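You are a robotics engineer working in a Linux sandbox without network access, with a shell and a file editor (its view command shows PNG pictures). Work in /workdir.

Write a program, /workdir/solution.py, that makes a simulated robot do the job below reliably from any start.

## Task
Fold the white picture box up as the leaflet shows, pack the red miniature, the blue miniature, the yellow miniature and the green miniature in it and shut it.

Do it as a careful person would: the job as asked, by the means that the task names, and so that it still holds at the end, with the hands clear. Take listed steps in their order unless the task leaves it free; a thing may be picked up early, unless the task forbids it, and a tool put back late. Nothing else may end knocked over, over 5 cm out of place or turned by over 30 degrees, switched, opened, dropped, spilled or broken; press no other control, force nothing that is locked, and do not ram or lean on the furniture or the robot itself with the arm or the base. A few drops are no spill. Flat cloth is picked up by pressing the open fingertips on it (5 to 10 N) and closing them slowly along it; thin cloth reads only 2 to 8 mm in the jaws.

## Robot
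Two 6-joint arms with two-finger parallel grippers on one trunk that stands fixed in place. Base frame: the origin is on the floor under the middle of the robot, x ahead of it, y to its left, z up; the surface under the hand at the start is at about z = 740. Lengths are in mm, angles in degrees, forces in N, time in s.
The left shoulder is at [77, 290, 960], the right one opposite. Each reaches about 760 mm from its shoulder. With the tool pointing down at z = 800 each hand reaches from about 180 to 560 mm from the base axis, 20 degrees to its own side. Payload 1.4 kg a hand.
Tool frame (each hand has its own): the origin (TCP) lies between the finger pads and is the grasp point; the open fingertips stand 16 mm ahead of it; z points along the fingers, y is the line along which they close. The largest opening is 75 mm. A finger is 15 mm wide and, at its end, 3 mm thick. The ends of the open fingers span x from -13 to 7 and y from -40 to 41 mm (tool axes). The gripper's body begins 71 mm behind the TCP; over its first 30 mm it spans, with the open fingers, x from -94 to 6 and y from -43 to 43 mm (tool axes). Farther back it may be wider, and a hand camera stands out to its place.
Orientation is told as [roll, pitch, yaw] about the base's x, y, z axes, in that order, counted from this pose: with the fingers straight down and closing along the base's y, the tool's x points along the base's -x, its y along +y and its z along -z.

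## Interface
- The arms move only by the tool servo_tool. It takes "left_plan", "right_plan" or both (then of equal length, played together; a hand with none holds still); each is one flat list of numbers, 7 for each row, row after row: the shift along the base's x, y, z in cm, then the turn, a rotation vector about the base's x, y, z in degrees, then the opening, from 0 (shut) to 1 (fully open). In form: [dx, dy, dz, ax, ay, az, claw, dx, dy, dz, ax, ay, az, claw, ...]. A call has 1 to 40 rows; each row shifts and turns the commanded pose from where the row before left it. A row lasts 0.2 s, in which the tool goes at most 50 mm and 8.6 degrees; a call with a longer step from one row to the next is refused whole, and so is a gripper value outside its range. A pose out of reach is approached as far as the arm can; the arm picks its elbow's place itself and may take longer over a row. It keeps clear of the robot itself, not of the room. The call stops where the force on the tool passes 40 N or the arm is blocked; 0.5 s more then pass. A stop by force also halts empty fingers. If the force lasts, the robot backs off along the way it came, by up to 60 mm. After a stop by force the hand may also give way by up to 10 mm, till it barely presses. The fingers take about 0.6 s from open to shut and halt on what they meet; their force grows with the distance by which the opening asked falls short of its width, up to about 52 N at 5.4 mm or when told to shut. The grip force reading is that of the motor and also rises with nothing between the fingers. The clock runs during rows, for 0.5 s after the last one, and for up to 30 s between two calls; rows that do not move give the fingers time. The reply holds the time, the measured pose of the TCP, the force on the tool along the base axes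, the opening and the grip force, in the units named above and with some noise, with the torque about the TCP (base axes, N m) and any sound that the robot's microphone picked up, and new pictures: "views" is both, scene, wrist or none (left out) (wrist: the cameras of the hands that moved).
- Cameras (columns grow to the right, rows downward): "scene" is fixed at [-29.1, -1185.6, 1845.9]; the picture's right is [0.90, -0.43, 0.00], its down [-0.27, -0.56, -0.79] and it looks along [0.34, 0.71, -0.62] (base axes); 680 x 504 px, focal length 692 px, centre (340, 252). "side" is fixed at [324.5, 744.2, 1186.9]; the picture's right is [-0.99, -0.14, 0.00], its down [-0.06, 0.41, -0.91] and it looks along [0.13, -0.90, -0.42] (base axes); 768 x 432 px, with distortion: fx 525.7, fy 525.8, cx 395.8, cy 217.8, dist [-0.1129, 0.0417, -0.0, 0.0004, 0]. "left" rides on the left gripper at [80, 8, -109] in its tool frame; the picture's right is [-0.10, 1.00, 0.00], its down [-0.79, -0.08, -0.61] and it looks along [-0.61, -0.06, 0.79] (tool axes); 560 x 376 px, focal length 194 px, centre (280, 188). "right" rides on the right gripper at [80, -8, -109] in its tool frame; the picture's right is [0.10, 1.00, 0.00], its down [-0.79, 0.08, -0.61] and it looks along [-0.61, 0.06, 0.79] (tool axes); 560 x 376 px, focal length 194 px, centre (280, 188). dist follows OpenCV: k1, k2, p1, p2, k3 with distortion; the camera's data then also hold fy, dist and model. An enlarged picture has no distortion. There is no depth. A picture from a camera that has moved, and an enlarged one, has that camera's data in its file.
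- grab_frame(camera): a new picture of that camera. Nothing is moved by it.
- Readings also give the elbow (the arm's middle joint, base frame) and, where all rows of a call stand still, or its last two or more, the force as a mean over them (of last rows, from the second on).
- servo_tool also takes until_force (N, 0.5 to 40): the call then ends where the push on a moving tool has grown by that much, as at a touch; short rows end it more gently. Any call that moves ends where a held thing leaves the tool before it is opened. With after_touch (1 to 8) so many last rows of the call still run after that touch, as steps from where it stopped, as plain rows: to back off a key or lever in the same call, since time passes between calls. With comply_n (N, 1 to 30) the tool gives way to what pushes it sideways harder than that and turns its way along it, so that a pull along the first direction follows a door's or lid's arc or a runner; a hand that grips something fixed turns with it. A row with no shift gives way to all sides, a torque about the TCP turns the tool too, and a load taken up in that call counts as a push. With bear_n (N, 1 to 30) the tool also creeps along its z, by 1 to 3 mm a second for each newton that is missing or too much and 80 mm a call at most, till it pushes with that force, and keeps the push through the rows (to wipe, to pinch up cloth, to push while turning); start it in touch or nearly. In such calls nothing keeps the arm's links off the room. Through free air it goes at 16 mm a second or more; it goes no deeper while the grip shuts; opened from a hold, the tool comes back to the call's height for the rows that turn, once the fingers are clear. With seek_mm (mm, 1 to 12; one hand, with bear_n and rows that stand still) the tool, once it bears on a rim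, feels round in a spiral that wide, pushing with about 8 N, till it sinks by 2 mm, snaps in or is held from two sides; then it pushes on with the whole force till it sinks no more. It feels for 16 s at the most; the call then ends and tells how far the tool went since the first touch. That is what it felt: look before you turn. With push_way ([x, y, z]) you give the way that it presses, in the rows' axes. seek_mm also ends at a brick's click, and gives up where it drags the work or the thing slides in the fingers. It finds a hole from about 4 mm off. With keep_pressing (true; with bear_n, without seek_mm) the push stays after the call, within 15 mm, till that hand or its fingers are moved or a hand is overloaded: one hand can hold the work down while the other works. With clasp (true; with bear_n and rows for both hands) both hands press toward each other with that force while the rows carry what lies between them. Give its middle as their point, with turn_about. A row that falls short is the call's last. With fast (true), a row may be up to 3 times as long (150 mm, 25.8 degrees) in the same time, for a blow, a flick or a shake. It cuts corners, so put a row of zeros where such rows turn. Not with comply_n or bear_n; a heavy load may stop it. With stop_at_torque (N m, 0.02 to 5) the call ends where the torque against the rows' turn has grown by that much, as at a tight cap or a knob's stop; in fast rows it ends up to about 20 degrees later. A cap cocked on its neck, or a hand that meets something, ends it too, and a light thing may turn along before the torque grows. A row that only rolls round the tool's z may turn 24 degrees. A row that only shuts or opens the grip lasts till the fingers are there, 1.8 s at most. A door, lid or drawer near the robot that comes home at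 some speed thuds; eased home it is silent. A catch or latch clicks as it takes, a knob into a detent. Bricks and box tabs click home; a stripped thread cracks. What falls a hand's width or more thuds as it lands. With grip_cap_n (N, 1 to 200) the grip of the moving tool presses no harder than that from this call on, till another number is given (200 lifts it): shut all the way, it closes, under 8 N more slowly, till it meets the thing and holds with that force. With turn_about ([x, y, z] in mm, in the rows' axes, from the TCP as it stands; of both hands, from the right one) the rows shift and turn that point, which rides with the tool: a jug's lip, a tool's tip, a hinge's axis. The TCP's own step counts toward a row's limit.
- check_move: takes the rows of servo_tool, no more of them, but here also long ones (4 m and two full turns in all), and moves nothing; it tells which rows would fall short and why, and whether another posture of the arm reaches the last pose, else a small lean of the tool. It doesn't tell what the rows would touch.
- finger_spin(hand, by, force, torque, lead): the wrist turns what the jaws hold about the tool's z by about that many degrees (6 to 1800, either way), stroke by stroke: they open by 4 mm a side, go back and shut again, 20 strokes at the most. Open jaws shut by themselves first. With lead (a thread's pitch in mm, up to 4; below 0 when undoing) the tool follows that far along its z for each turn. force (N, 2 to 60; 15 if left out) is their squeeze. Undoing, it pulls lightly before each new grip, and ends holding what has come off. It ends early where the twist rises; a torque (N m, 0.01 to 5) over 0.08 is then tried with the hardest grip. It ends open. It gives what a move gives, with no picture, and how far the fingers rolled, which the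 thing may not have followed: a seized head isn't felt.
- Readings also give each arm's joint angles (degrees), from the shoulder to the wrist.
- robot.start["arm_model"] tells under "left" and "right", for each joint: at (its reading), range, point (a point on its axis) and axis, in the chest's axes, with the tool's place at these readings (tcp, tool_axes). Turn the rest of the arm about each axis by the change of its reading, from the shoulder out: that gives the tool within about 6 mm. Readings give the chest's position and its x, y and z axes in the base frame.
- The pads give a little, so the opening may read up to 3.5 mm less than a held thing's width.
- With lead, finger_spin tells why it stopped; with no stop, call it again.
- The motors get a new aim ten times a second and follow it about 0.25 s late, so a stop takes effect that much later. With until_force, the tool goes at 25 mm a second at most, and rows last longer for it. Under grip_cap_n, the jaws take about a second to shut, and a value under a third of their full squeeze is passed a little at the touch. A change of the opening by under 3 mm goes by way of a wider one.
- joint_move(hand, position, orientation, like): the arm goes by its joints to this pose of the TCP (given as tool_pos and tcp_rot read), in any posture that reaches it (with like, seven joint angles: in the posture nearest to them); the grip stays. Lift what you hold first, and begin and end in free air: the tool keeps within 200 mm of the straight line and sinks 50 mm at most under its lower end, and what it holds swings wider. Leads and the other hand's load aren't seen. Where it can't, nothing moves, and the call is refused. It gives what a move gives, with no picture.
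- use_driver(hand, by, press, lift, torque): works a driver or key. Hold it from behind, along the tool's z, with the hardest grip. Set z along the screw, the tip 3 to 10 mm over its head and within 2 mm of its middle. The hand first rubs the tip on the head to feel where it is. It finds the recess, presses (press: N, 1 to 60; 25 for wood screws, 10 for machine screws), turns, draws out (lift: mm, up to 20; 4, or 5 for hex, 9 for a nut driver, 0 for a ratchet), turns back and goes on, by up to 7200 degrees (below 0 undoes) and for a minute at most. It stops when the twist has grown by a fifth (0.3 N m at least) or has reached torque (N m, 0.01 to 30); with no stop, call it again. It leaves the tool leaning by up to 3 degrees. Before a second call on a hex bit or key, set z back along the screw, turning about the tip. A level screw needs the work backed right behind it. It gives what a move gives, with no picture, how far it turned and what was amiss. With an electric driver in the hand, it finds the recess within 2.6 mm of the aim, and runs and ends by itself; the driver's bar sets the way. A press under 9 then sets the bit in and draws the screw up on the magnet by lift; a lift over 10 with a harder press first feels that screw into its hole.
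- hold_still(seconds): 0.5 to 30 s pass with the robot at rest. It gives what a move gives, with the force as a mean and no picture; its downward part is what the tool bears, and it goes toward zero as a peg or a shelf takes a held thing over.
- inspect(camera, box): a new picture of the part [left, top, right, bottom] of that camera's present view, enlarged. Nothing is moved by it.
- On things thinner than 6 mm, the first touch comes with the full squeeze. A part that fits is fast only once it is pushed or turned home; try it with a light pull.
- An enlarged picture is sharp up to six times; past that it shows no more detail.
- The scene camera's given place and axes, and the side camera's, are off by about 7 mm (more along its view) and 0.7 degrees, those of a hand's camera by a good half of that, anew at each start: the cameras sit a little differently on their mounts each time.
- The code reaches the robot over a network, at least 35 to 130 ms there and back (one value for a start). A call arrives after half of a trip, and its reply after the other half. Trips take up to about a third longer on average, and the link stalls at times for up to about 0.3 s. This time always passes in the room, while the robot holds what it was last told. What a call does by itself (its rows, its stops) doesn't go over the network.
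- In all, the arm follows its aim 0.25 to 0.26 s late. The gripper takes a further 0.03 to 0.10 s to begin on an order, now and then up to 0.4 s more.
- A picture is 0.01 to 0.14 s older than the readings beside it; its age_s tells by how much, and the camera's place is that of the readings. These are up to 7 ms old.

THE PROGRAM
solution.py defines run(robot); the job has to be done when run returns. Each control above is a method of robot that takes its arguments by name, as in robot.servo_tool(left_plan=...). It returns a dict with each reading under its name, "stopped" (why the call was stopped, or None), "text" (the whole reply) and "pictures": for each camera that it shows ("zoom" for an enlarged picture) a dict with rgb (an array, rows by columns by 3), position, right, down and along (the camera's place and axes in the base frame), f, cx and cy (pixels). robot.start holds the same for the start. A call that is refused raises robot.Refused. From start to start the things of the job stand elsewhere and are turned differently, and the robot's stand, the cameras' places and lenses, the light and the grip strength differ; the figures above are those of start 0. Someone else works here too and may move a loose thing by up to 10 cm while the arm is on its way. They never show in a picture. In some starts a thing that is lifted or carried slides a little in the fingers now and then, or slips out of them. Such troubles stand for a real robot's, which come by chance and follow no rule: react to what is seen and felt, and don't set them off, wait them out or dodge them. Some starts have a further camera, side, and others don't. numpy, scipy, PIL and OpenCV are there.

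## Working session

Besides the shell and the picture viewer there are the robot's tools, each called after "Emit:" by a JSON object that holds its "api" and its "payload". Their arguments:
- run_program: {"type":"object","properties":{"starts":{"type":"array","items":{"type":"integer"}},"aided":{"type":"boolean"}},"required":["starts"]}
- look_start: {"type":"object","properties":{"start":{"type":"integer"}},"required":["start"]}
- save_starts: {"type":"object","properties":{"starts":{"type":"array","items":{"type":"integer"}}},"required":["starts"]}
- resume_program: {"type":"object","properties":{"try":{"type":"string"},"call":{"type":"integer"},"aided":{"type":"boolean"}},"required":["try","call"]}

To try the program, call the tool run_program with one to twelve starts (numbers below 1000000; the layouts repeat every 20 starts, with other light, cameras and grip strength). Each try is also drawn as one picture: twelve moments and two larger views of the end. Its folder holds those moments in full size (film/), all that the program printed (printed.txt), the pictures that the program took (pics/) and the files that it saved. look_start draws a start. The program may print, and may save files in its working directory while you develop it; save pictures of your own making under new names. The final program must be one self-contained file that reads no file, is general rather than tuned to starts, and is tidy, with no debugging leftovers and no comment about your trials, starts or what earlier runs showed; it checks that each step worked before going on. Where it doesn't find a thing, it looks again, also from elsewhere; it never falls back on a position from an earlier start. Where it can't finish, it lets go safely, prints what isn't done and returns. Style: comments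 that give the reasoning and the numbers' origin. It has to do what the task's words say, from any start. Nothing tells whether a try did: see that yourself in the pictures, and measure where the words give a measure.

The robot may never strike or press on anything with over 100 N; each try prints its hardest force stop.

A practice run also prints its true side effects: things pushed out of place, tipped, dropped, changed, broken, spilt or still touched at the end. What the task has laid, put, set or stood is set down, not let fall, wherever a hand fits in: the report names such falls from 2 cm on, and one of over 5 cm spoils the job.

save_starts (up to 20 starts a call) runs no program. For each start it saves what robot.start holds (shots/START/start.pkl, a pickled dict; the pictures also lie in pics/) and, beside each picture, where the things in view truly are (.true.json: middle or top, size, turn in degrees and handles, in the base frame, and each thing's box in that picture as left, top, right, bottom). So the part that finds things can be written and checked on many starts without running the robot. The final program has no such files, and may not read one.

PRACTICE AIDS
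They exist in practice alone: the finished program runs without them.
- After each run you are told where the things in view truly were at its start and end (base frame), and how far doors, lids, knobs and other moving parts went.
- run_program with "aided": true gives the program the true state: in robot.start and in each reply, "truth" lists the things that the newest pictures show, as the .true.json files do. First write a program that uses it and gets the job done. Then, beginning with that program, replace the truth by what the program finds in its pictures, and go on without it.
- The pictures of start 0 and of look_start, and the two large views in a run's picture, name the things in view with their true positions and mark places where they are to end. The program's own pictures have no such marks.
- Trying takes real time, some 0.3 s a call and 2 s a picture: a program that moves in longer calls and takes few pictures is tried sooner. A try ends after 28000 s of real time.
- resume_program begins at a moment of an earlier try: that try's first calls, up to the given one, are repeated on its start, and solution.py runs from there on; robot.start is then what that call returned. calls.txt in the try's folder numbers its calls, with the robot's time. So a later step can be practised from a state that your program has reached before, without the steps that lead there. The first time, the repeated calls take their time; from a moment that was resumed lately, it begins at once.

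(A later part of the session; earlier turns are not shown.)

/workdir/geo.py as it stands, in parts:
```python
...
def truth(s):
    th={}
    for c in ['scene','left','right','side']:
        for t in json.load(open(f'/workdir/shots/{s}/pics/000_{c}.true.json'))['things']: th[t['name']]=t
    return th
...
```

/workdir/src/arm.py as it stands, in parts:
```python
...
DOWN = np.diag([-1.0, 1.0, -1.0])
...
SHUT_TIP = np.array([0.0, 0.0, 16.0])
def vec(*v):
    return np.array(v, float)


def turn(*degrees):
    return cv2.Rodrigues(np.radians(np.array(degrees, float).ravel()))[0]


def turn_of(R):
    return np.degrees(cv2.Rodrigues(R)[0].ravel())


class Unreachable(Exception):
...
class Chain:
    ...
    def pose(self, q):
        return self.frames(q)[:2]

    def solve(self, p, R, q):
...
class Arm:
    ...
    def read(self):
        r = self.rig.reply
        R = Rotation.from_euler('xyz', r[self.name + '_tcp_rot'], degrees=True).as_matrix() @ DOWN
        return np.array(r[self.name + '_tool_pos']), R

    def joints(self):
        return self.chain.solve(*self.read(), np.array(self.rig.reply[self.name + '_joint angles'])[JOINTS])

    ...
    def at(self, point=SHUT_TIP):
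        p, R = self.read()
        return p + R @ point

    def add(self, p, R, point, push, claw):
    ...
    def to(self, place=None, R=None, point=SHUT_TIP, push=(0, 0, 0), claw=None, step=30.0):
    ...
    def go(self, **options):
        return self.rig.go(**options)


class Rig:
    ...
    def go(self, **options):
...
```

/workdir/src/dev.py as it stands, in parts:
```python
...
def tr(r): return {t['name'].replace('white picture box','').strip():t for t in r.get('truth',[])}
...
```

```bash
cd /workdir; cat src/arm.py; cat src/dev.py; cat src/e.py; cat mk; cat dry.py
```

```text
import numpy as np
import cv2
from scipy.spatial.transform import Rotation

DOWN = np.diag([-1.0, 1.0, -1.0])
JOINTS = [0, 1, 3, 4, 5, 6]
FRICTION = np.array([0.26, 0.68, 0.48, 0.47, 0.41, 0.35])
SAG = np.array([0.04, -0.40, 0.20, -0.08, -0.06, 0.09])
STIFFNESS = np.array([80.0, 80.0, 80.0, 10.0, 10.0, 10.0])
SHUT_TIP = np.array([0.0, 0.0, 16.0])


def vec(*v):
    return np.array(v, float)


def turn(*degrees):
    return cv2.Rodrigues(np.radians(np.array(degrees, float).ravel()))[0]


def turn_of(R):
    return np.degrees(cv2.Rodrigues(R)[0].ravel())


class Unreachable(Exception):
    pass


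class Chain:
    def __init__(self, model, chest):
        self.at = np.array(model['at'])[JOINTS]
        self.points = np.array(model['point'])[JOINTS] + chest
        axes = np.array(model['axis'])[JOINTS]
        self.axes = axes / np.linalg.norm(axes, axis=1)[:, None]
        self.limits = np.array(model['range'])[JOINTS]
        self.tcp = np.array(model['tcp']) + chest
        self.tool = Rotation.from_matrix(np.array(model['tool_axes']).T).as_matrix()

    def frames(self, q):
        R, t = np.eye(3), np.zeros(3)
        axes, points = np.empty((6, 3)), np.empty((6, 3))
        for i in range(6):
            axes[i], points[i] = R @ self.axes[i], R @ self.points[i] + t
            R = R @ turn(self.axes[i] * (q[i] - self.at[i]))
            t = points[i] - R @ self.points[i]
        return R @ self.tcp + t, R @ self.tool, axes, points

    def pose(self, q):
        return self.frames(q)[:2]

    def solve(self, p, R, q):
        q = np.array(q, float)
        for _ in range(40):
            now, Rnow, axes, points = self.frames(q)
            miss = np.r_[p - now, np.radians(turn_of(R @ Rnow.T)) * 200]
            if np.abs(miss).max() < 0.02:
                return q
            J = np.vstack([np.cross(axes, now - points).T, axes.T * 200])
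            step = np.degrees(np.linalg.solve(J.T @ J + 25 * np.eye(6), J.T @ miss))
            q += step * min(1.0, 25 / np.abs(step).max())
        raise Unreachable('no posture for %s' % np.round(p))

    def room(self, q):
        return min((q - self.limits[:, 0]).min(), (self.limits[:, 1] - q).min())


class Arm:
    def __init__(self, rig, name):
        self.rig, self.name = rig, name
        self.chain = Chain(rig.reply['arm_model'][name], vec(0, 0, 960))
        self.claw = min(1.0, rig.reply[name + '_opening'] / 75)
        self.rows = []
        self.resync()

    def read(self):
        r = self.rig.reply
        R = Rotation.from_euler('xyz', r[self.name + '_tcp_rot'], degrees=True).as_matrix() @ DOWN
        return np.array(r[self.name + '_tool_pos']), R

    def joints(self):
        return self.chain.solve(*self.read(), np.array(self.rig.reply[self.name + '_joint angles'])[JOINTS])

    def resync(self):
        self.command = self.read()
        self.q = self.joints()
        self.goal = self.read()
        self.slip = np.zeros(6)
        self.push = np.zeros(3)
        self.rows = []

    def at(self, point=SHUT_TIP):
        p, R = self.read()
        return p + R @ point

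    def add(self, p, R, point, push, claw):
        q = self.chain.solve(p, R, self.q)
        self.slip = np.clip(self.slip + (q - self.q) / 0.12, -1, 1)
        _, _, axes, points = self.chain.frames(q)
        torque = np.cross(axes, p + R @ point - points) @ push / 1000
        aim = q + SAG + FRICTION * self.slip + np.degrees(torque / STIFFNESS)
        if self.chain.room(aim) < 0.5:
            raise Unreachable('%s joints %s' % (self.name, np.round(aim)))
        cp, cR = self.chain.pose(aim)
        shift, swing = cp - self.command[0], turn_of(cR @ self.command[1].T)
        n = int(max(np.linalg.norm(shift) / 48, np.linalg.norm(swing) / 8.4)) + 1
        self.rows += [[*(shift / 10 / n), *(swing / n), claw]] * n
        self.command, self.goal, self.q, self.push, self.claw = (cp, cR), (p, R), q, push, claw

    def to(self, place=None, R=None, point=SHUT_TIP, push=(0, 0, 0), claw=None, step=30.0):
        p0, R0 = self.goal
        start = p0 + R0 @ point
        place = start if place is None else np.asarray(place, float)
        R = R0 if R is None else R
        swing = turn_of(R @ R0.T)
        push0, push = self.push, np.asarray(push, float)
        n = int(max(np.linalg.norm(place - start) / step, np.linalg.norm(swing) / min(7.0, step),
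                    np.linalg.norm(push - push0) / 4)) + 1
        for s in np.arange(1, n + 1) / n:
            Rs = turn(swing * s) @ R0
            self.add(start + (place - start) * s - Rs @ point, Rs, point, push0 + (push - push0) * s,
                     self.claw if claw is None else claw)
        return self

    def wait(self, rows, claw=None):
        self.claw = self.claw if claw is None else claw
        self.rows += [[0, 0, 0, 0, 0, 0, self.claw]] * rows
        return self

    def go(self, **options):
        return self.rig.go(**options)


class Rig:
    def __init__(self, robot):
        self.robot, self.reply = robot, robot.start
        self.left, self.right = Arm(self, 'left'), Arm(self, 'right')

    def go(self, **options):
        arms = [a for a in (self.left, self.right) if a.rows]
        n = max([len(a.rows) for a in arms], default=0)
        for a in arms:
            a.wait(n - len(a.rows))
        for first in range(0, n, 40):
            plans = {a.name + '_plan': [float(v) for row in a.rows[first:first + 40] for v in row] for a in arms}
            self.reply = self.robot.servo_tool(**plans, **options)
            self.note(arms)
            if self.reply['stopped']:
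                for a in arms:
                    a.resync()
                return False
        for a in arms:
            a.rows = []
        return True

    def note(self, arms):
        pass
import pickle
def f1(v): return np.round(np.asarray(v,float),1).tolist()
SHORT={'':'box','left side':'sF','right side':'sN','left front ear':'eFf','right front ear':'eNf','left back ear':'eFb','right back ear':'eNb','front wall':'fw','wall top':'wt','inner wall':'iw','back wall':'bw','lid':'lid','left lid wing':'wF','right lid wing':'wN','lid flap':'flap'}
def tr(r): return {t['name'].replace('white picture box','').strip():t for t in r.get('truth',[])}
def angs(r):
    t=tr(r)
    return ' '.join('%s=%.0f'%(SHORT[k],v['now']) for k,v in t.items() if 'now' in v and abs(v['now'])>.5)+(' box %s %s t%s'%(t['']['centre'],(t['']['yaw']+360)%360-180,t['']['tilt']) if '' in t else '')
def proj(p,P):
    d=np.asarray(P)-p['position']; z=d@p['along']
    return np.stack([(d@p['right'])/z*p['f']+p['cx'],(d@p['down'])/z*p['f']+p['cy']],-1)
def save(n,p): cv2.imwrite(n+'.png',p['rgb'][...,::-1])
def zoom(robot,name,P,cam='scene',w=90):
    u=proj(robot.start['pictures'][cam] if cam in robot.start['pictures'] else CAMS[cam],P)
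    r=robot.inspect(camera=cam,box=[int(u[0]-w),int(u[1]-w*.7),int(u[0]+w),int(u[1]+w*.7)])
    save(name,r['pictures']['zoom']); print('   ',name,angs(r)); return r
def _note(self,arms):
    for l in self.reply['text'].split('\n'):
        if not l.startswith(('time','left_','right_','chest','left joints','right joints')): print('  >>',l[:200])
Rig.note=_note
def run(robot):
    g=Rig(robot); L,Rt=g.left,g.right
    B=turn(0,0,6); o=vec(312,2,740.)
    W=lambda x,y,z:o+B@[x,y,z]
    def show(a,pt=SHUT_TIP):
        op=g.reply[a.name+'_opening']
        print(a.name[0],'A',f1(B.T@(a.at(vec(0,-op/2,16))-o)),'B',f1(B.T@(a.at(vec(0,op/2,16))-o)),'op',op,g.reply[a.name+'_grasp_force'],'F',g.reply[a.name+'_force'])
    k=[0]
    def look():
        show(L); r=robot.inspect(camera='left',box=[190,90,430,250]); save('a%02d'%k[0],r['pictures']['zoom']); print('   ',angs(r)); k[0]+=1
    # front chain
    Rt.to(W(0,10,60),B@turn(25,0,0)@DOWN,claw=0).to(W(0,10,12)).to(W(0,10,1),step=4).to(push=(0,0,-20)).go()
    Rl=B@turn(-45,0,0)@DOWN; P=vec(0,38.5,16)
    L.to(W(0,190,60),Rl,P).to(W(0,190,12),point=P).to(W(0,190,-1),point=P,step=3,push=(0,0,-1.5)).go(); show(L)
    L.to(W(0,179,-1),point=P,step=3,push=B@(0,-5,-1)).go(); look()
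    for y,z in((176,15),(165,35),(150,50)):
        L.to(W(0,y,z),point=P,step=4,push=B@(0,-4,0)).go(); look()
    L.to(W(0,200,50),point=P).go(); look()
    Rt.to(step=4).to(W(0,-250,200)).go()
    Rr=lambda r:B@turn(0,-r,0)@turn(0,0,-90)@DOWN
    A=vec(0,-37.5,16)
    L.to(W(0,200,120)).to(W(60,0,120),Rr(-2),A).to(W(60,0,12),point=A).go()
    L.to(W(60,0,2),point=A,step=3).to(point=vec(0,-28,16),push=(0,0,-25)).go(); look()
    L.wait(1,claw=.8).go(grip_cap_n=12); show(L)
    A=vec(0,-34,16)
    L.to(R=Rr(12),point=A,push=(0,0,-25),step=5).go(); look()
    L.to(R=Rr(20),point=A,push=(0,0,-15),step=5).go(); look()
#!/bin/bash
cd /workdir; cat src/arm.py src/dev.py src/e.py > solution.py; [ -n "$1" ] && python3 dry.py $1 2>&1 | tail -${2:-6}
"""offline reach check: python3 dry.py START  (a robot that just follows its rows)"""
import pickle,sys,runpy,os,io,contextlib,numpy as np
from scipy.spatial.transform import Rotation as Rot
st=pickle.load(open(f'/workdir/shots/{sys.argv[1]}/start.pkl','rb'))
os.makedirs('/tmp/dry',exist_ok=True); os.chdir('/tmp/dry')
m=runpy.run_path('/workdir/solution.py')
D=np.diag([-1.,1,-1])
class Fake:
    class Refused(Exception): pass
    def __init__(s):
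        s.start=st; s.r=dict(st); s.r['pictures']=dict(st['pictures'],zoom=st['pictures']['scene']); s.r['text']=''
        s.ch={h:m['Chain'](st['arm_model'][h],np.array([0,0,960.])) for h in('left','right')}
    def servo_tool(s,**k):
        r=dict(s.r)
        for h in('left','right'):
            if h+'_plan' not in k: continue
            p=np.array(r[h+'_tool_pos']);R=Rot.from_euler('xyz',r[h+'_tcp_rot'],degrees=True).as_matrix()@D
            q=np.array(r[h+'_joint angles'])[[0,1,3,4,5,6]]
            for row in np.reshape(k[h+'_plan'],(-1,7)):
                p=p+row[:3]*10; R=m['turn'](row[3:6])@R; q=s.ch[h].solve(p,R,q)
            r[h+'_tool_pos']=p.tolist(); r[h+'_tcp_rot']=Rot.from_matrix(R@D).as_euler('xyz',degrees=True).tolist(); r[h+'_joint angles']=np.insert(q,2,0).tolist(); r[h+'_opening']=row[6]*75
        s.r=r; return r
    def __getattr__(s,n): return lambda **k:s.r
with contextlib.redirect_stdout(io.StringIO()): m['run'](Fake())
print('dry ok')
```

View /workdir/start0/pics/000_scene.png

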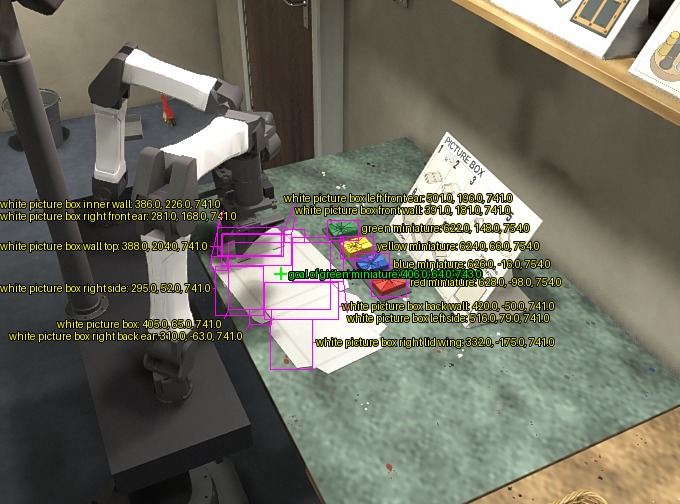

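View /workdir/runs/015_start5/film.png

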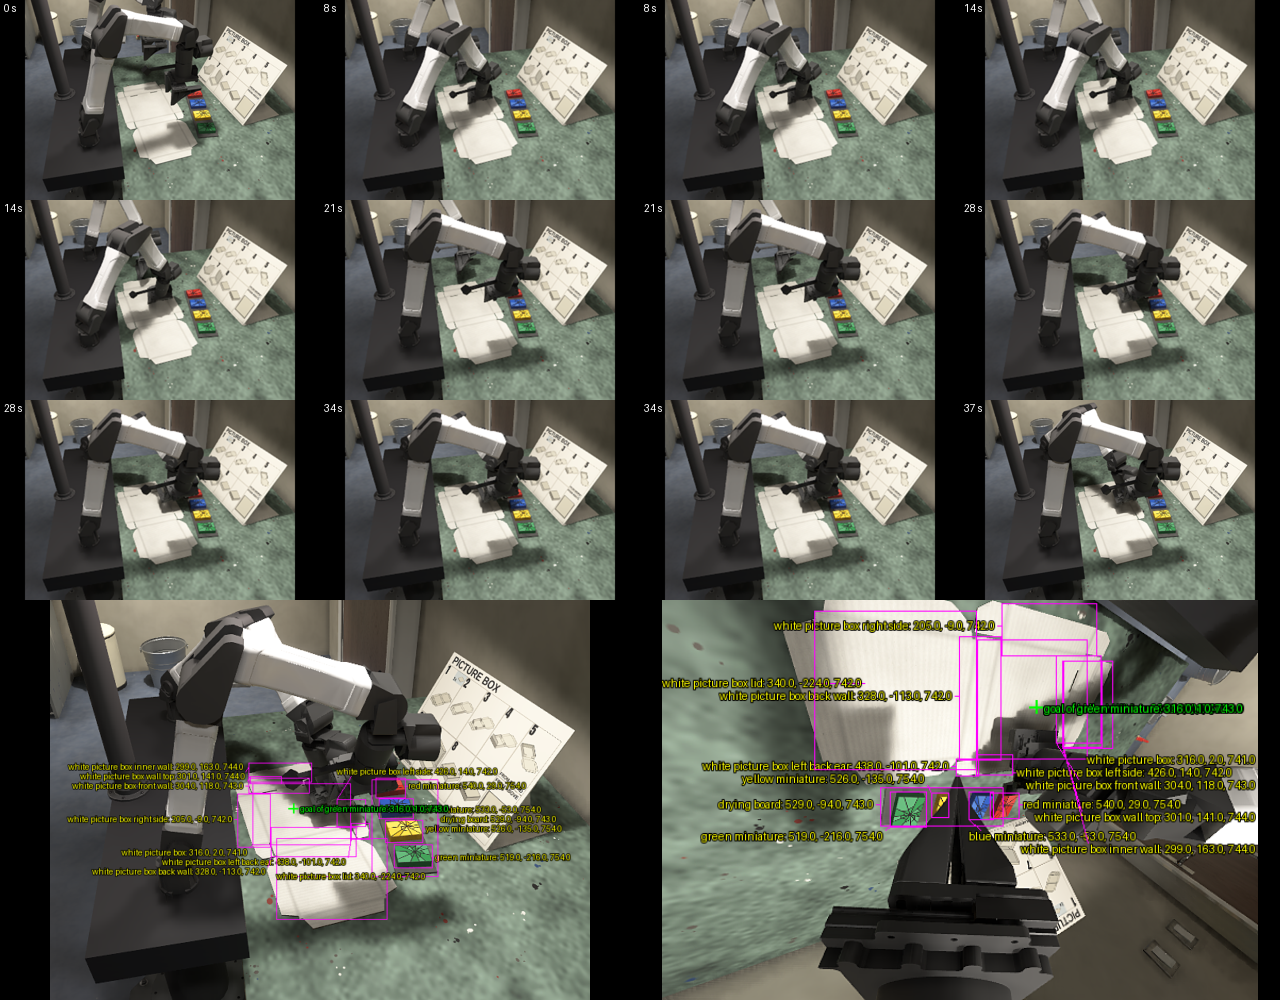

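```bash
cd /workdir; cat runs/015_start5/printed.txt; cat geo.py; python3 -c "
from geo import *
import json
t=truth(5)
for k,v in t.items(): print(k, json.dumps(v)[:420])
"; ls pics runs/015_start5 runs/015_start5/pics
```

```text
l A [-2.2, 137.4, 54.9] B [-2.4, 190.3, 2.0] op 74.8 0.0 F [-0.5, 1.1, 6.9]
l A [-2.2, 124.1, 57.5] B [-2.7, 176.2, 3.6] op 75.0 0.0 F [0.0, 5.9, 2.2]
     box [312.0, 2.0, 741.0] 6.0 t0
l A [-1.4, 122.2, 70.4] B [-1.9, 175.2, 17.4] op 75.0 0.6 F [1.1, 5.1, -4.6]
    iw=3 wt=4 fw=6 box [312.0, 2.0, 741.0] 6.0 t0
l A [-0.9, 113.8, 88.1] B [-2.0, 167.7, 36.0] op 75.0 0.1 F [-1.3, 5.6, -2.8]
    iw=9 wt=10 fw=13 box [312.0, 2.0, 741.0] 6.0 t0
l A [-0.5, 103.3, 100.7] B [-1.8, 158.0, 49.5] op 75.0 0.2 F [0.5, 6.5, -1.5]
    iw=13 wt=15 fw=20 box [312.0, 2.0, 741.0] 6.0 t0
l A [0.1, 147.1, 102.7] B [0.1, 200.7, 50.2] op 75.0 0.1 F [-3.2, -2.4, 2.0]
    iw=-1 wt=-2 fw=3 box [312.0, 2.0, 741.0] 6.0 t0
l A [59.5, -1.2, -1.2] B [134.0, -1.7, -1.8] op 74.6 0.0 F [-2.0, -0.4, 25.2]
    fw=3 wt=-2 iw=-1 box [312.0, 2.0, 741.0] 6.0 t0
l A [64.0, -1.1, -1.2] B [129.2, -1.8, -1.8] op 65.2 10.7 F [-1.9, -0.1, 24.1]
l A [61.8, -3.0, 1.3] B [120.5, -2.8, 12.7] op 59.8 0.0 F [1.3, -1.7, 22.2]
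    fw=3 wt=-1 iw=-1 box [316.0, 2.0, 741.0] 6.0 t0
l A [62.6, -2.8, 3.8] B [118.9, -2.5, 23.3] op 59.6 0.0 F [1.9, -4.3, 14.1]
    fw=3 wt=-1 iw=-1 box [316.0, 2.0, 741.0] 6.0 t0
import json,pickle,collections
import numpy as np
acc=collections.defaultdict(list)
def truth(s):
    th={}
    for c in ['scene','left','right','side']:
        for t in json.load(open(f'/workdir/shots/{s}/pics/000_{c}.true.json'))['things']: th[t['name']]=t
    return th
if __name__=='__main__':
  for s in range(20):
    th=truth(s)
    b=th['white picture box']; a=np.radians(b['yaw']+180)
    R=np.array([[np.cos(a),-np.sin(a),0],[np.sin(a),np.cos(a),0],[0,0,1]])
    o=np.array(b['centre']);o[2]=740
    for n,t in th.items():
        if 'box' not in n: continue
        for k in ['centre','pivot','top']:
            if k in t: acc[n,k].append(R.T@(np.array(t[k])-o))
        if 'handles' in t: acc[n,'h'].append(R.T@(np.array(t['handles'][0])-o))
        if 'axis' in t: acc[n,'ax'].append(R.T@(np.array(t['axis'])))
  for k in sorted(acc): print(k,np.round(np.mean(acc[k],0),1),len(acc[k]))
  print([t for t in truth(13).values() if 'dry' in t['name']])
white picture box {"name": "white picture box", "centre": [312.0, 2.0, 741.0], "size": [183.0, 193.0, 3.0], "yaw": -174.0, "tilt": 0, "foot_top_z": [740.0, 743.0], "box": [345, 273, 425, 305]}
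red miniature {"name": "red miniature", "centre": [540.0, 29.0, 754.0], "size": [50.0, 70.0, 16.0], "yaw": -92.0, "tilt": 0, "foot_top_z": [746.0, 762.0], "box": [288, 263, 329, 280]}
white picture box inside {"name": "white picture box inside", "top": [312.0, 1.0, 743.0], "size": [156.0, 156.0], "yaw": -174.0}
blue miniature {"name": "blue miniature", "centre": [533.0, -53.0, 754.0], "size": [50.0, 70.0, 16.0], "yaw": -97.0, "tilt": 0, "foot_top_z": [746.0, 762.0], "box": [315, 255, 353, 272]}
yellow miniature {"name": "yellow miniature", "centre": [526.0, -135.0, 754.0], "size": [50.0, 70.0, 16.0], "yaw": -94.0, "tilt": 0, "foot_top_z": [746.0, 762.0], "box": [338, 248, 374, 263]}
green miniature {"name": "green miniature", "centre": [519.0, -216.0, 754.0], "size": [50.0, 70.0, 16.0], "yaw": -98.0, "tilt": 0, "foot_top_z": [746.0, 762.0], "box": [360, 242, 394, 256]}
white picture box front wall {"name": "white picture box front wall", "centre": [299.0, 118.0, 741.0], "moves": "turns", "axis": [0.99, 0.11, 0.0], "pivot": [301.0, 98.0, 741.0], "now": -0.0, "shut_open": [90.0, 0.0], "box": [334, 300, 377, 311]}
white picture box lid {"name": "white picture box lid", "centre": [336.0, -224.0, 741.0], "moves": "turns", "axis": [-0.99, -0.11, 0.0], "pivot": [326.0, -132.0, 741.0], "now": 0.0, "shut_open": [90.0, 0.0], "box": [396, 250, 452, 273]}
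white picture box wall top {"name": "white picture box wall top", "centre": [297.0, 141.0, 741.0], "moves": "turns", "axis": [0.99, 0.11, 0.0], "pivot": [297.0, 137.0, 741.0], "now": 0.0, "shut_open": [90.0, 0.0], "box": [335, 307, 368, 313]}
white picture box inner wall {"name": "white picture box inner wall", "centre": [294.0, 163.0, 741.0], "handles": [[293.0, 174.0, 741.0]], "moves": "turns", "axis": [0.99, 0.11, 0.0], "pivot": [296.0, 144.0, 741.0], "now": 0.0, "shut_open": [90.0, 0.0], "box": [325, 308, 364, 322]}
white picture box left lid wing {"name": "white picture box left lid wing", "centre": [438.0, -215.0, 741.0], "handles": [[447.0, -223.0, 741.0]], "moves": "turns", "axis": [0.11, -0.99, 0.0], "pivot": [423.0, -214.0, 741.0], "now": 0.0, "shut_open": [90.0, 0.0], "box": [390, 250, 422, 268]}
white picture box left front ear {"name": "white picture box left front ear", "centre": [409.0, 131.0, 741.0], "handles": [[399.0, 148.0, 741.0]], "moves": "turns", "axis": [0.99, 0.11, 0.0], "pivot": [413.0, 107.0, 741.0], "now": 0.0, "shut_open": [90.0, 0.0], "box": [319, 296, 344, 309]}
white picture box lid flap {"name": "white picture box lid flap", "centre": [348.0, -330.0, 741.0], "handles": [[349.0, -337.0, 741.0]], "moves": "turns", "axis": [-0.99, -0.11, 0.0], "pivot": [346.0, -314.0, 741.0], "now": 0.0, "shut_open": [90.0, 0.0], "box": [426, 247, 442, 251]}
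white picture box back wall {"name": "white picture box back wall", "centre": [324.0, -113.0, 741.0], "moves": "turns", "axis": [-0.99, -0.11, 0.0], "pivot": [322.0, -94.0, 741.0], "now": -0.0, "shut_open": [90.0, 0.0], "box": [387, 267, 433, 277]}
white picture box right lid wing {"name": "white picture box right lid wing", "centre": [235.0, -237.0, 741.0], "handles": [[228.0, -246.0, 741.0]], "moves": "turns", "axis": [-0.11, 0.99, 0.0], "pivot": [250.0, -233.0, 741.0], "now": 0.0, "shut_open": [90.0, 0.0]}
white picture box right front ear {"name": "white picture box right front ear", "centre": [189.0, 107.0, 741.0], "handles": [[191.0, 126.0, 741.0]], "moves": "turns", "axis": [0.99, 0.11, 0.0], "pivot": [191.0, 83.0, 741.0], "now": 0.0, "shut_open": [90.0, 0.0]}
pics:

runs/015_start5:
a00.png
a01.png
a02.png
a03.png
a04.png
a05.png
a06.png
a07.png
calls.txt
film
film.png
pics
printed.txt
solution.py

runs/015_start5/pics:
000_left.json
000_left.png
000_right.json
000_right.png
000_scene.json
000_scene.png
000_side.json
000_side.png
005_zoom.json
005_zoom.png
007_zoom.json
007_zoom.png
010_zoom.json
010_zoom.png
012_zoom.json
012_zoom.png
014_zoom.json
014_zoom.png
020_zoom.json
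020_zoom.png
024_zoom.json
024_zoom.png
026_zoom.json
026_zoom.png
```

```bash
cd /workdir; python3 mont.py 2 700 runs/015_start5/a0{1,3,5,6}.png; cat mont.py
```

```text
import sys
from PIL import Image
cols=int(sys.argv[1]); w=int(sys.argv[2]); fs=sys.argv[3:]
ims=[Image.open(f).convert('RGB') for f in fs]
ims=[i.resize((w,int(i.height*w/i.width)),Image.LANCZOS) for i in ims]
h=max(i.height for i in ims)
m=Image.new('RGB',(w*cols,h*((len(ims)+cols-1)//cols)))
for k,i in enumerate(ims): m.paste(i,((k%cols)*w,(k//cols)*h))
m.save('/tmp/a.png')
```

View /tmp/a.png

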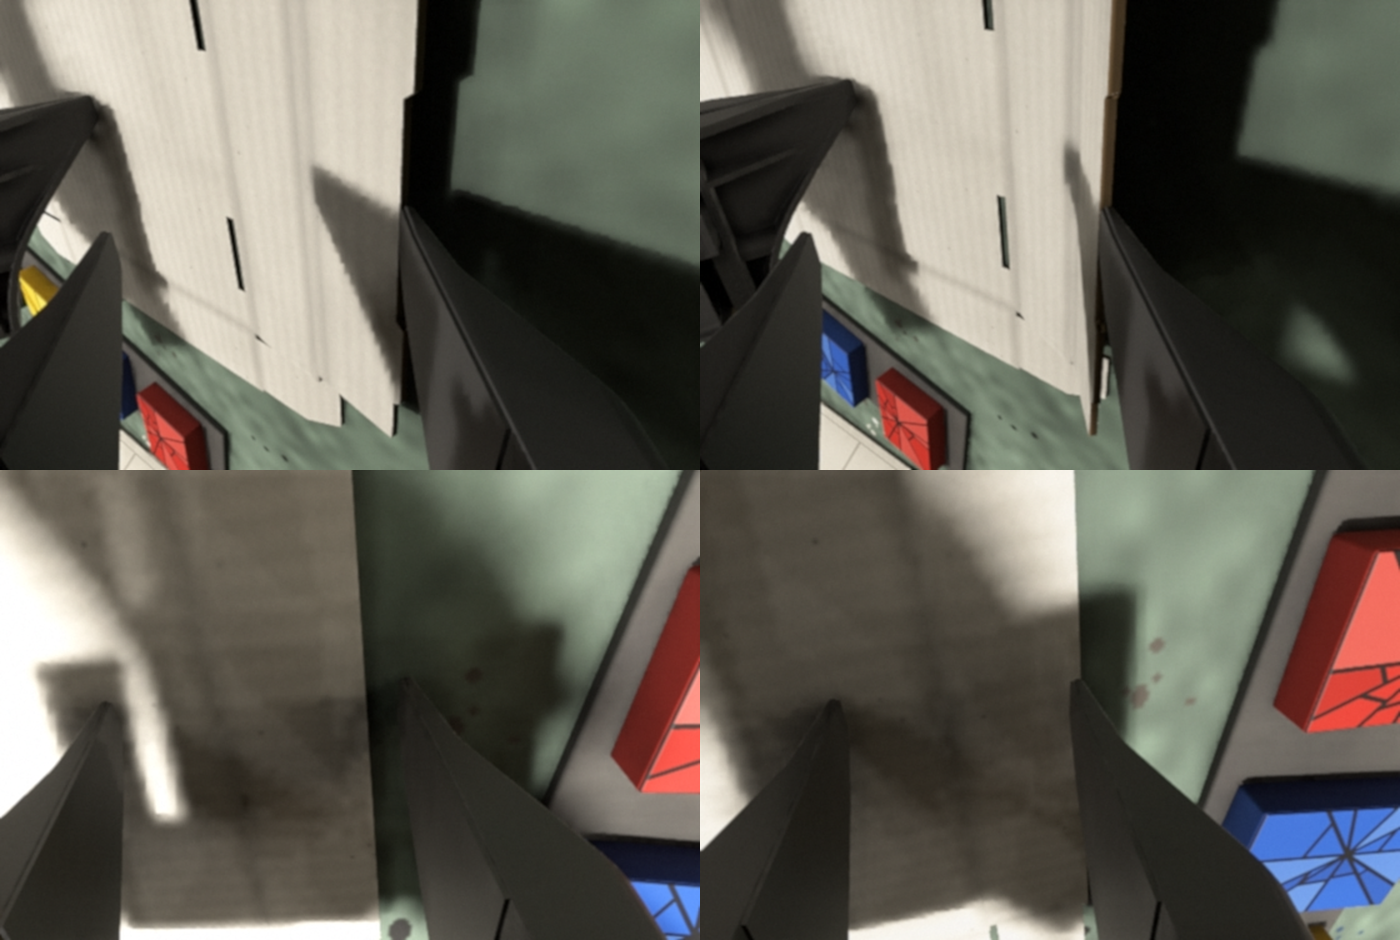

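```bash
cd /workdir
python3 - <<'E'
import pickle,numpy as np
st=pickle.load(open('shots/5/start.pkl','rb'))
np.set_printoptions(precision=1,suppress=True,linewidth=150)
for h in('left','right'):
    m=st['arm_model'][h]
    for k,v in m.items(): print(h,k,np.array(v).tolist() if not isinstance(v,str) else v)
print(st.keys()); print({k:(v.shape if hasattr(v,'shape') and v.ndim==3 else v) for k,v in st['pictures']['left'].items()})
E
cat runs/015_start5/pics/005_zoom.json; python3 -c "
from PIL import Image; print(Image.open('/workdir/runs/015_start5/pics/005_zoom.png').size)"
python3 - <<'E'
import sys; sys.path.insert(0,'/workdir')
from geo import *
for s in range(20):
    t=truth(s); b=t['white picture box']; ms=[v['centre'] for k,v in t.items() if 'miniature' in k and 'goal' not in k]
    print(s,b['centre'][:2],(b['yaw']+360)%360-180,'minis x %.0f y %.0f..%.0f'%(np.mean(ms,0)[0],min(m[1] for m in ms),max(m[1] for m in ms)))
E
```

```text
left at [32.37, 17.98, 0.0, 89.69, 71.9, 90.32, 32.25]
left range [[-148.0, 173.0], [-88.0, 118.0], [0.0, 0.0], [2.0, 175.0], [-88.0, 88.0], [2.0, 178.0], [-118.0, 118.0]]
left point [[60.0, 300.0, -40.9], [76.9, 289.3, 0.0], [76.9, 289.3, 0.0], [145.7, 245.6, 251.1], [358.2, 110.9, 233.9], [392.1, 89.5, 160.2], [359.1, 110.6, 124.6]]
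left axis [[0.0, 0.0, -1.0], [0.5354, 0.8446, 0.0], [0.0, 0.0, 0.0], [0.5354, 0.8446, 0.0], [0.5354, 0.8446, 0.0], [0.8446, -0.5354, 0.0077], [-0.0095, -0.0006, 1.0]]
left slides [False, False, False, False, False, False, False]
left tcp [316.3, 110.8, -6.8]
left tool_axes [[-1.0, 0.002, -0.0095], [0.002, 1.0, 0.0006], [0.0095, 0.0006, -1.0]]
right at [12.54, 17.38, 0.0, 90.62, 71.64, 89.52, 12.42]
right range [[-148.0, 173.0], [-88.0, 118.0], [0.0, 0.0], [2.0, 175.0], [-88.0, 88.0], [2.0, 178.0], [-118.0, 118.0]]
right point [[60.0, -300.0, -40.9], [79.5, -295.6, 0.0], [79.5, -295.6, 0.0], [156.5, -278.5, 251.9], [402.1, -223.9, 233.3], [441.1, -215.2, 159.5], [402.7, -223.5, 124.0]]
right axis [[0.0, 0.0, 1.0], [-0.2171, 0.9761, 0.0], [0.0, 0.0, 0.0], [-0.2171, 0.9761, 0.0], [-0.2171, 0.9761, 0.0], [-0.9761, -0.2171, -0.0063], [0.0043, 0.0096, -0.9999]]
right slides [False, False, False, False, False, False, False]
right tcp [359.2, -222.3, -7.2]
right tool_axes [[-1.0, -0.0021, -0.0043], [-0.0021, 1.0, 0.0096], [0.0043, 0.0096, -0.9999]]
dict_keys(['stopped', 'text', 'time', 'left_tool_pos', 'left_tcp_rot', 'left_force', 'left_wrist_torque', 'left_opening', 'left_grasp_force', 'left_joint angles', 'left_elbow', 'right_tool_pos', 'right_tcp_rot', 'right_force', 'right_wrist_torque', 'right_opening', 'right_grasp_force', 'right_joint angles', 'right_elbow', 'chest position', 'chest axes', 'pictures', 'arm_model'])
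{'position': array([ 235.1,  118.7, 1061.2]), 'right': array([0.1, 1. , 0. ]), 'down': array([ 0.8, -0.1,  0.6]), 'along': array([ 0.6, -0.1, -0.8]), 'f': 193.7, 'cx': 280.0, 'cy': 188.0, 'age_s': 0.045, 'rgb': (376, 560, 3)}
{"position": [204.2, 237.3, 852.0], "right": [0.0165, 0.6988, -0.7151], "down": [0.7439, 0.4693, 0.4757], "along": [0.6681, -0.54, -0.512], "f": 451.9, "cx": 210.0, "cy": 230.0, "age_s": 0.029}(560, 376)
0 [405.0, 65.0] 7.0 minis x 625 y -98..148
1 [299.0, 62.0] 18.0 minis x 536 y -114..132
2 [371.0, 78.0] 15.0 minis x 564 y 170..415
3 [338.0, -65.0] 25.0 minis x 573 y -104..142
4 [328.0, 4.0] -10.0 minis x 590 y -113..131
5 [312.0, 2.0] 6.0 minis x 530 y -216..29
6 [389.0, -27.0] -4.0 minis x 574 y -21..225
7 [286.0, -27.0] -5.0 minis x 552 y -43..201
8 [324.0, 77.0] -7.0 minis x 538 y -103..143
9 [303.0, 6.0] -2.0 minis x 529 y -104..141
10 [325.0, 48.0] 4.0 minis x 540 y -174..69
11 [357.0, 63.0] 6.0 minis x 575 y -86..160
12 [334.0, 0.0] -12.0 minis x 578 y -141..104
13 [309.0, 164.0] -22.0 minis x 536 y -177..68
14 [307.0, -116.0] 14.0 minis x 538 y -136..106
15 [382.0, 222.0] -8.0 minis x 578 y -39..206
16 [449.0, 42.0] -5.0 minis x 624 y -192..53
17 [396.0, 97.0] 2.0 minis x 582 y -131..114
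18 [327.0, 167.0] 11.0 minis x 546 y -229..17
19 [312.0, 11.0] -25.0 minis x 545 y -94..151
```

```bash
cd /workdir; python3 - <<'E'
s=open('src/arm.py').read()
s=s.replace('''    def wait(self, rows''','''    def posture(self, place, R, point=SHUT_TIP):
        p = np.asarray(place, float) - R @ point
        return self.chain.inverse(p, R)

    def swing(self, place, R, point=SHUT_TIP, claw=None):
        q0, q1 = self.q, self.posture(place, R, point)
        reach = np.linalg.norm(np.asarray(place) - R @ point - self.goal[0])
        n = int(max(np.abs(q1 - q0).max() / 5.0, reach / 35)) + 1
        for s in np.arange(1, n + 1) / n:
            self.add(*self.chain.pose(q0 + (q1 - q0) * s), point, np.zeros(3), self.claw if claw is None else claw)
        return self

    def wait(self, rows''')
s=s.replace('''    def room(self, q):''','''    def inverse(self, p, R):
        wrist = p + R @ self.wrist
        away = wrist - self.points[0]
        home = self.tcp + self.tool @ self.wrist - self.points[0]
        bearing = np.degrees(np.arctan2(away[1], away[0]) - np.arctan2(home[1], home[0]))
        q = vec(self.at[0] + bearing * np.sign(self.axes[0][2]), 30, 70, 60, 90, 0)
        _, R0, axes, _ = self.frames(q)
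        q[5] = np.clip(turn_of(R @ R0.T) @ axes[5], -118, 118)
        q = self.solve(p, R, q)
        q[5] = (q[5] + 180) % 360 - 180
        if self.room(q) < 2:
            raise Unreachable('joints %s' % np.round(q))
        return q

    def room(self, q):''')
s=s.replace('''as_matrix()

    def frames''','''as_matrix()
        self.wrist = self.tool.T @ (self.points[4] - self.tcp)

    def frames''')
open('src/arm.py','w').write(s)
E
cat > src/e.py <<'E'
def run(robot):
    g=Rig(robot); L,Rt=g.left,g.right
    t=tr(robot.start)['']; o=np.array(t['centre'],float); o[2]=740; B=turn(0,0,t['yaw']+180)
    W=lambda x,y,z:o+B@[x,y,z]
    rng=np.random.default_rng(int(o[0])); log=[]
    park={'left':vec(230,400,960),'right':vec(230,-400,960)}
    L.swing(park['left'],DOWN); Rt.swing(park['right'],DOWN); g.go()
    for a,sg in((L,1),(Rt,-1)):
        k=0
        while k<18:
            P=W(rng.uniform(-130,130),rng.uniform(-60,200) if sg>0 else rng.uniform(-330,100),rng.uniform(70,140))
            R=turn(rng.uniform(-45,10)*sg,rng.uniform(-35,15),0)@turn(0,0,rng.uniform(-110,50)*sg)@DOWN
            cam=P+R@vec(80,0,-125)
            if cam[0]<150 or cam[2]<830: continue
            ax=R@vec(-.61,0,.79); hit=cam+ax*(740-cam[2])/min(ax[2],-.05)
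            if np.linalg.norm(hit-W(0,-60,0))>200: continue
            try: q=a.posture(P,R)
            except Unreachable: continue
            if min(a.chain.pose(a.q+(q-a.q)*s)[0][2] for s in np.linspace(0,1,9))<815: continue
            a.swing(P,R,claw=[1,0,.5][k%3]).wait(2).go(views='wrist'); r=g.reply
            log.append(dict(hand=a.name,reply={k:v for k,v in r.items() if k!='text'},q=a.joints(),slip=a.slip.copy(),goal=a.goal)); k+=1
        a.to(a.at()+vec(0,0,60)).swing(park[a.name],DOWN).go()
    pickle.dump(dict(start=robot.start,log=log),open('cal.pkl','wb'))
E
./mk 0; ./mk 1; ./mk 13
```

```text
    with contextlib.redirect_stdout(io.StringIO()): m['run'](Fake())
                                                    ~~~~~~~~^^^^^^^^
  File "/workdir/solution.py", line 205, in run
    t=tr(robot.start)['']; o=np.array(t['centre'],float); o[2]=740; B=turn(0,0,t['yaw']+180)
      ~~~~~~~~~~~~~~~^^^^
KeyError: ''
    with contextlib.redirect_stdout(io.StringIO()): m['run'](Fake())
                                                    ~~~~~~~~^^^^^^^^
  File "/workdir/solution.py", line 205, in run
    t=tr(robot.start)['']; o=np.array(t['centre'],float); o[2]=740; B=turn(0,0,t['yaw']+180)
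      ~~~~~~~~~~~~~~~^^^^
KeyError: ''
    with contextlib.redirect_stdout(io.StringIO()): m['run'](Fake())
                                                    ~~~~~~~~^^^^^^^^
  File "/workdir/solution.py", line 205, in run
    t=tr(robot.start)['']; o=np.array(t['centre'],float); o[2]=740; B=turn(0,0,t['yaw']+180)
      ~~~~~~~~~~~~~~~^^^^
KeyError: ''
```

```bash
cd /workdir; sed -i 's|^os.makedirs|import geo; st["truth"]=list(geo.truth(int(sys.argv[1])).values())\nos.makedirs|' dry.py; ./mk 0; ./mk 1; ./mk 13; ./mk 9; ./mk 17; ./mk 14
```

```text
dry ok
dry ok
dry ok
dry ok
dry ok
dry ok
```

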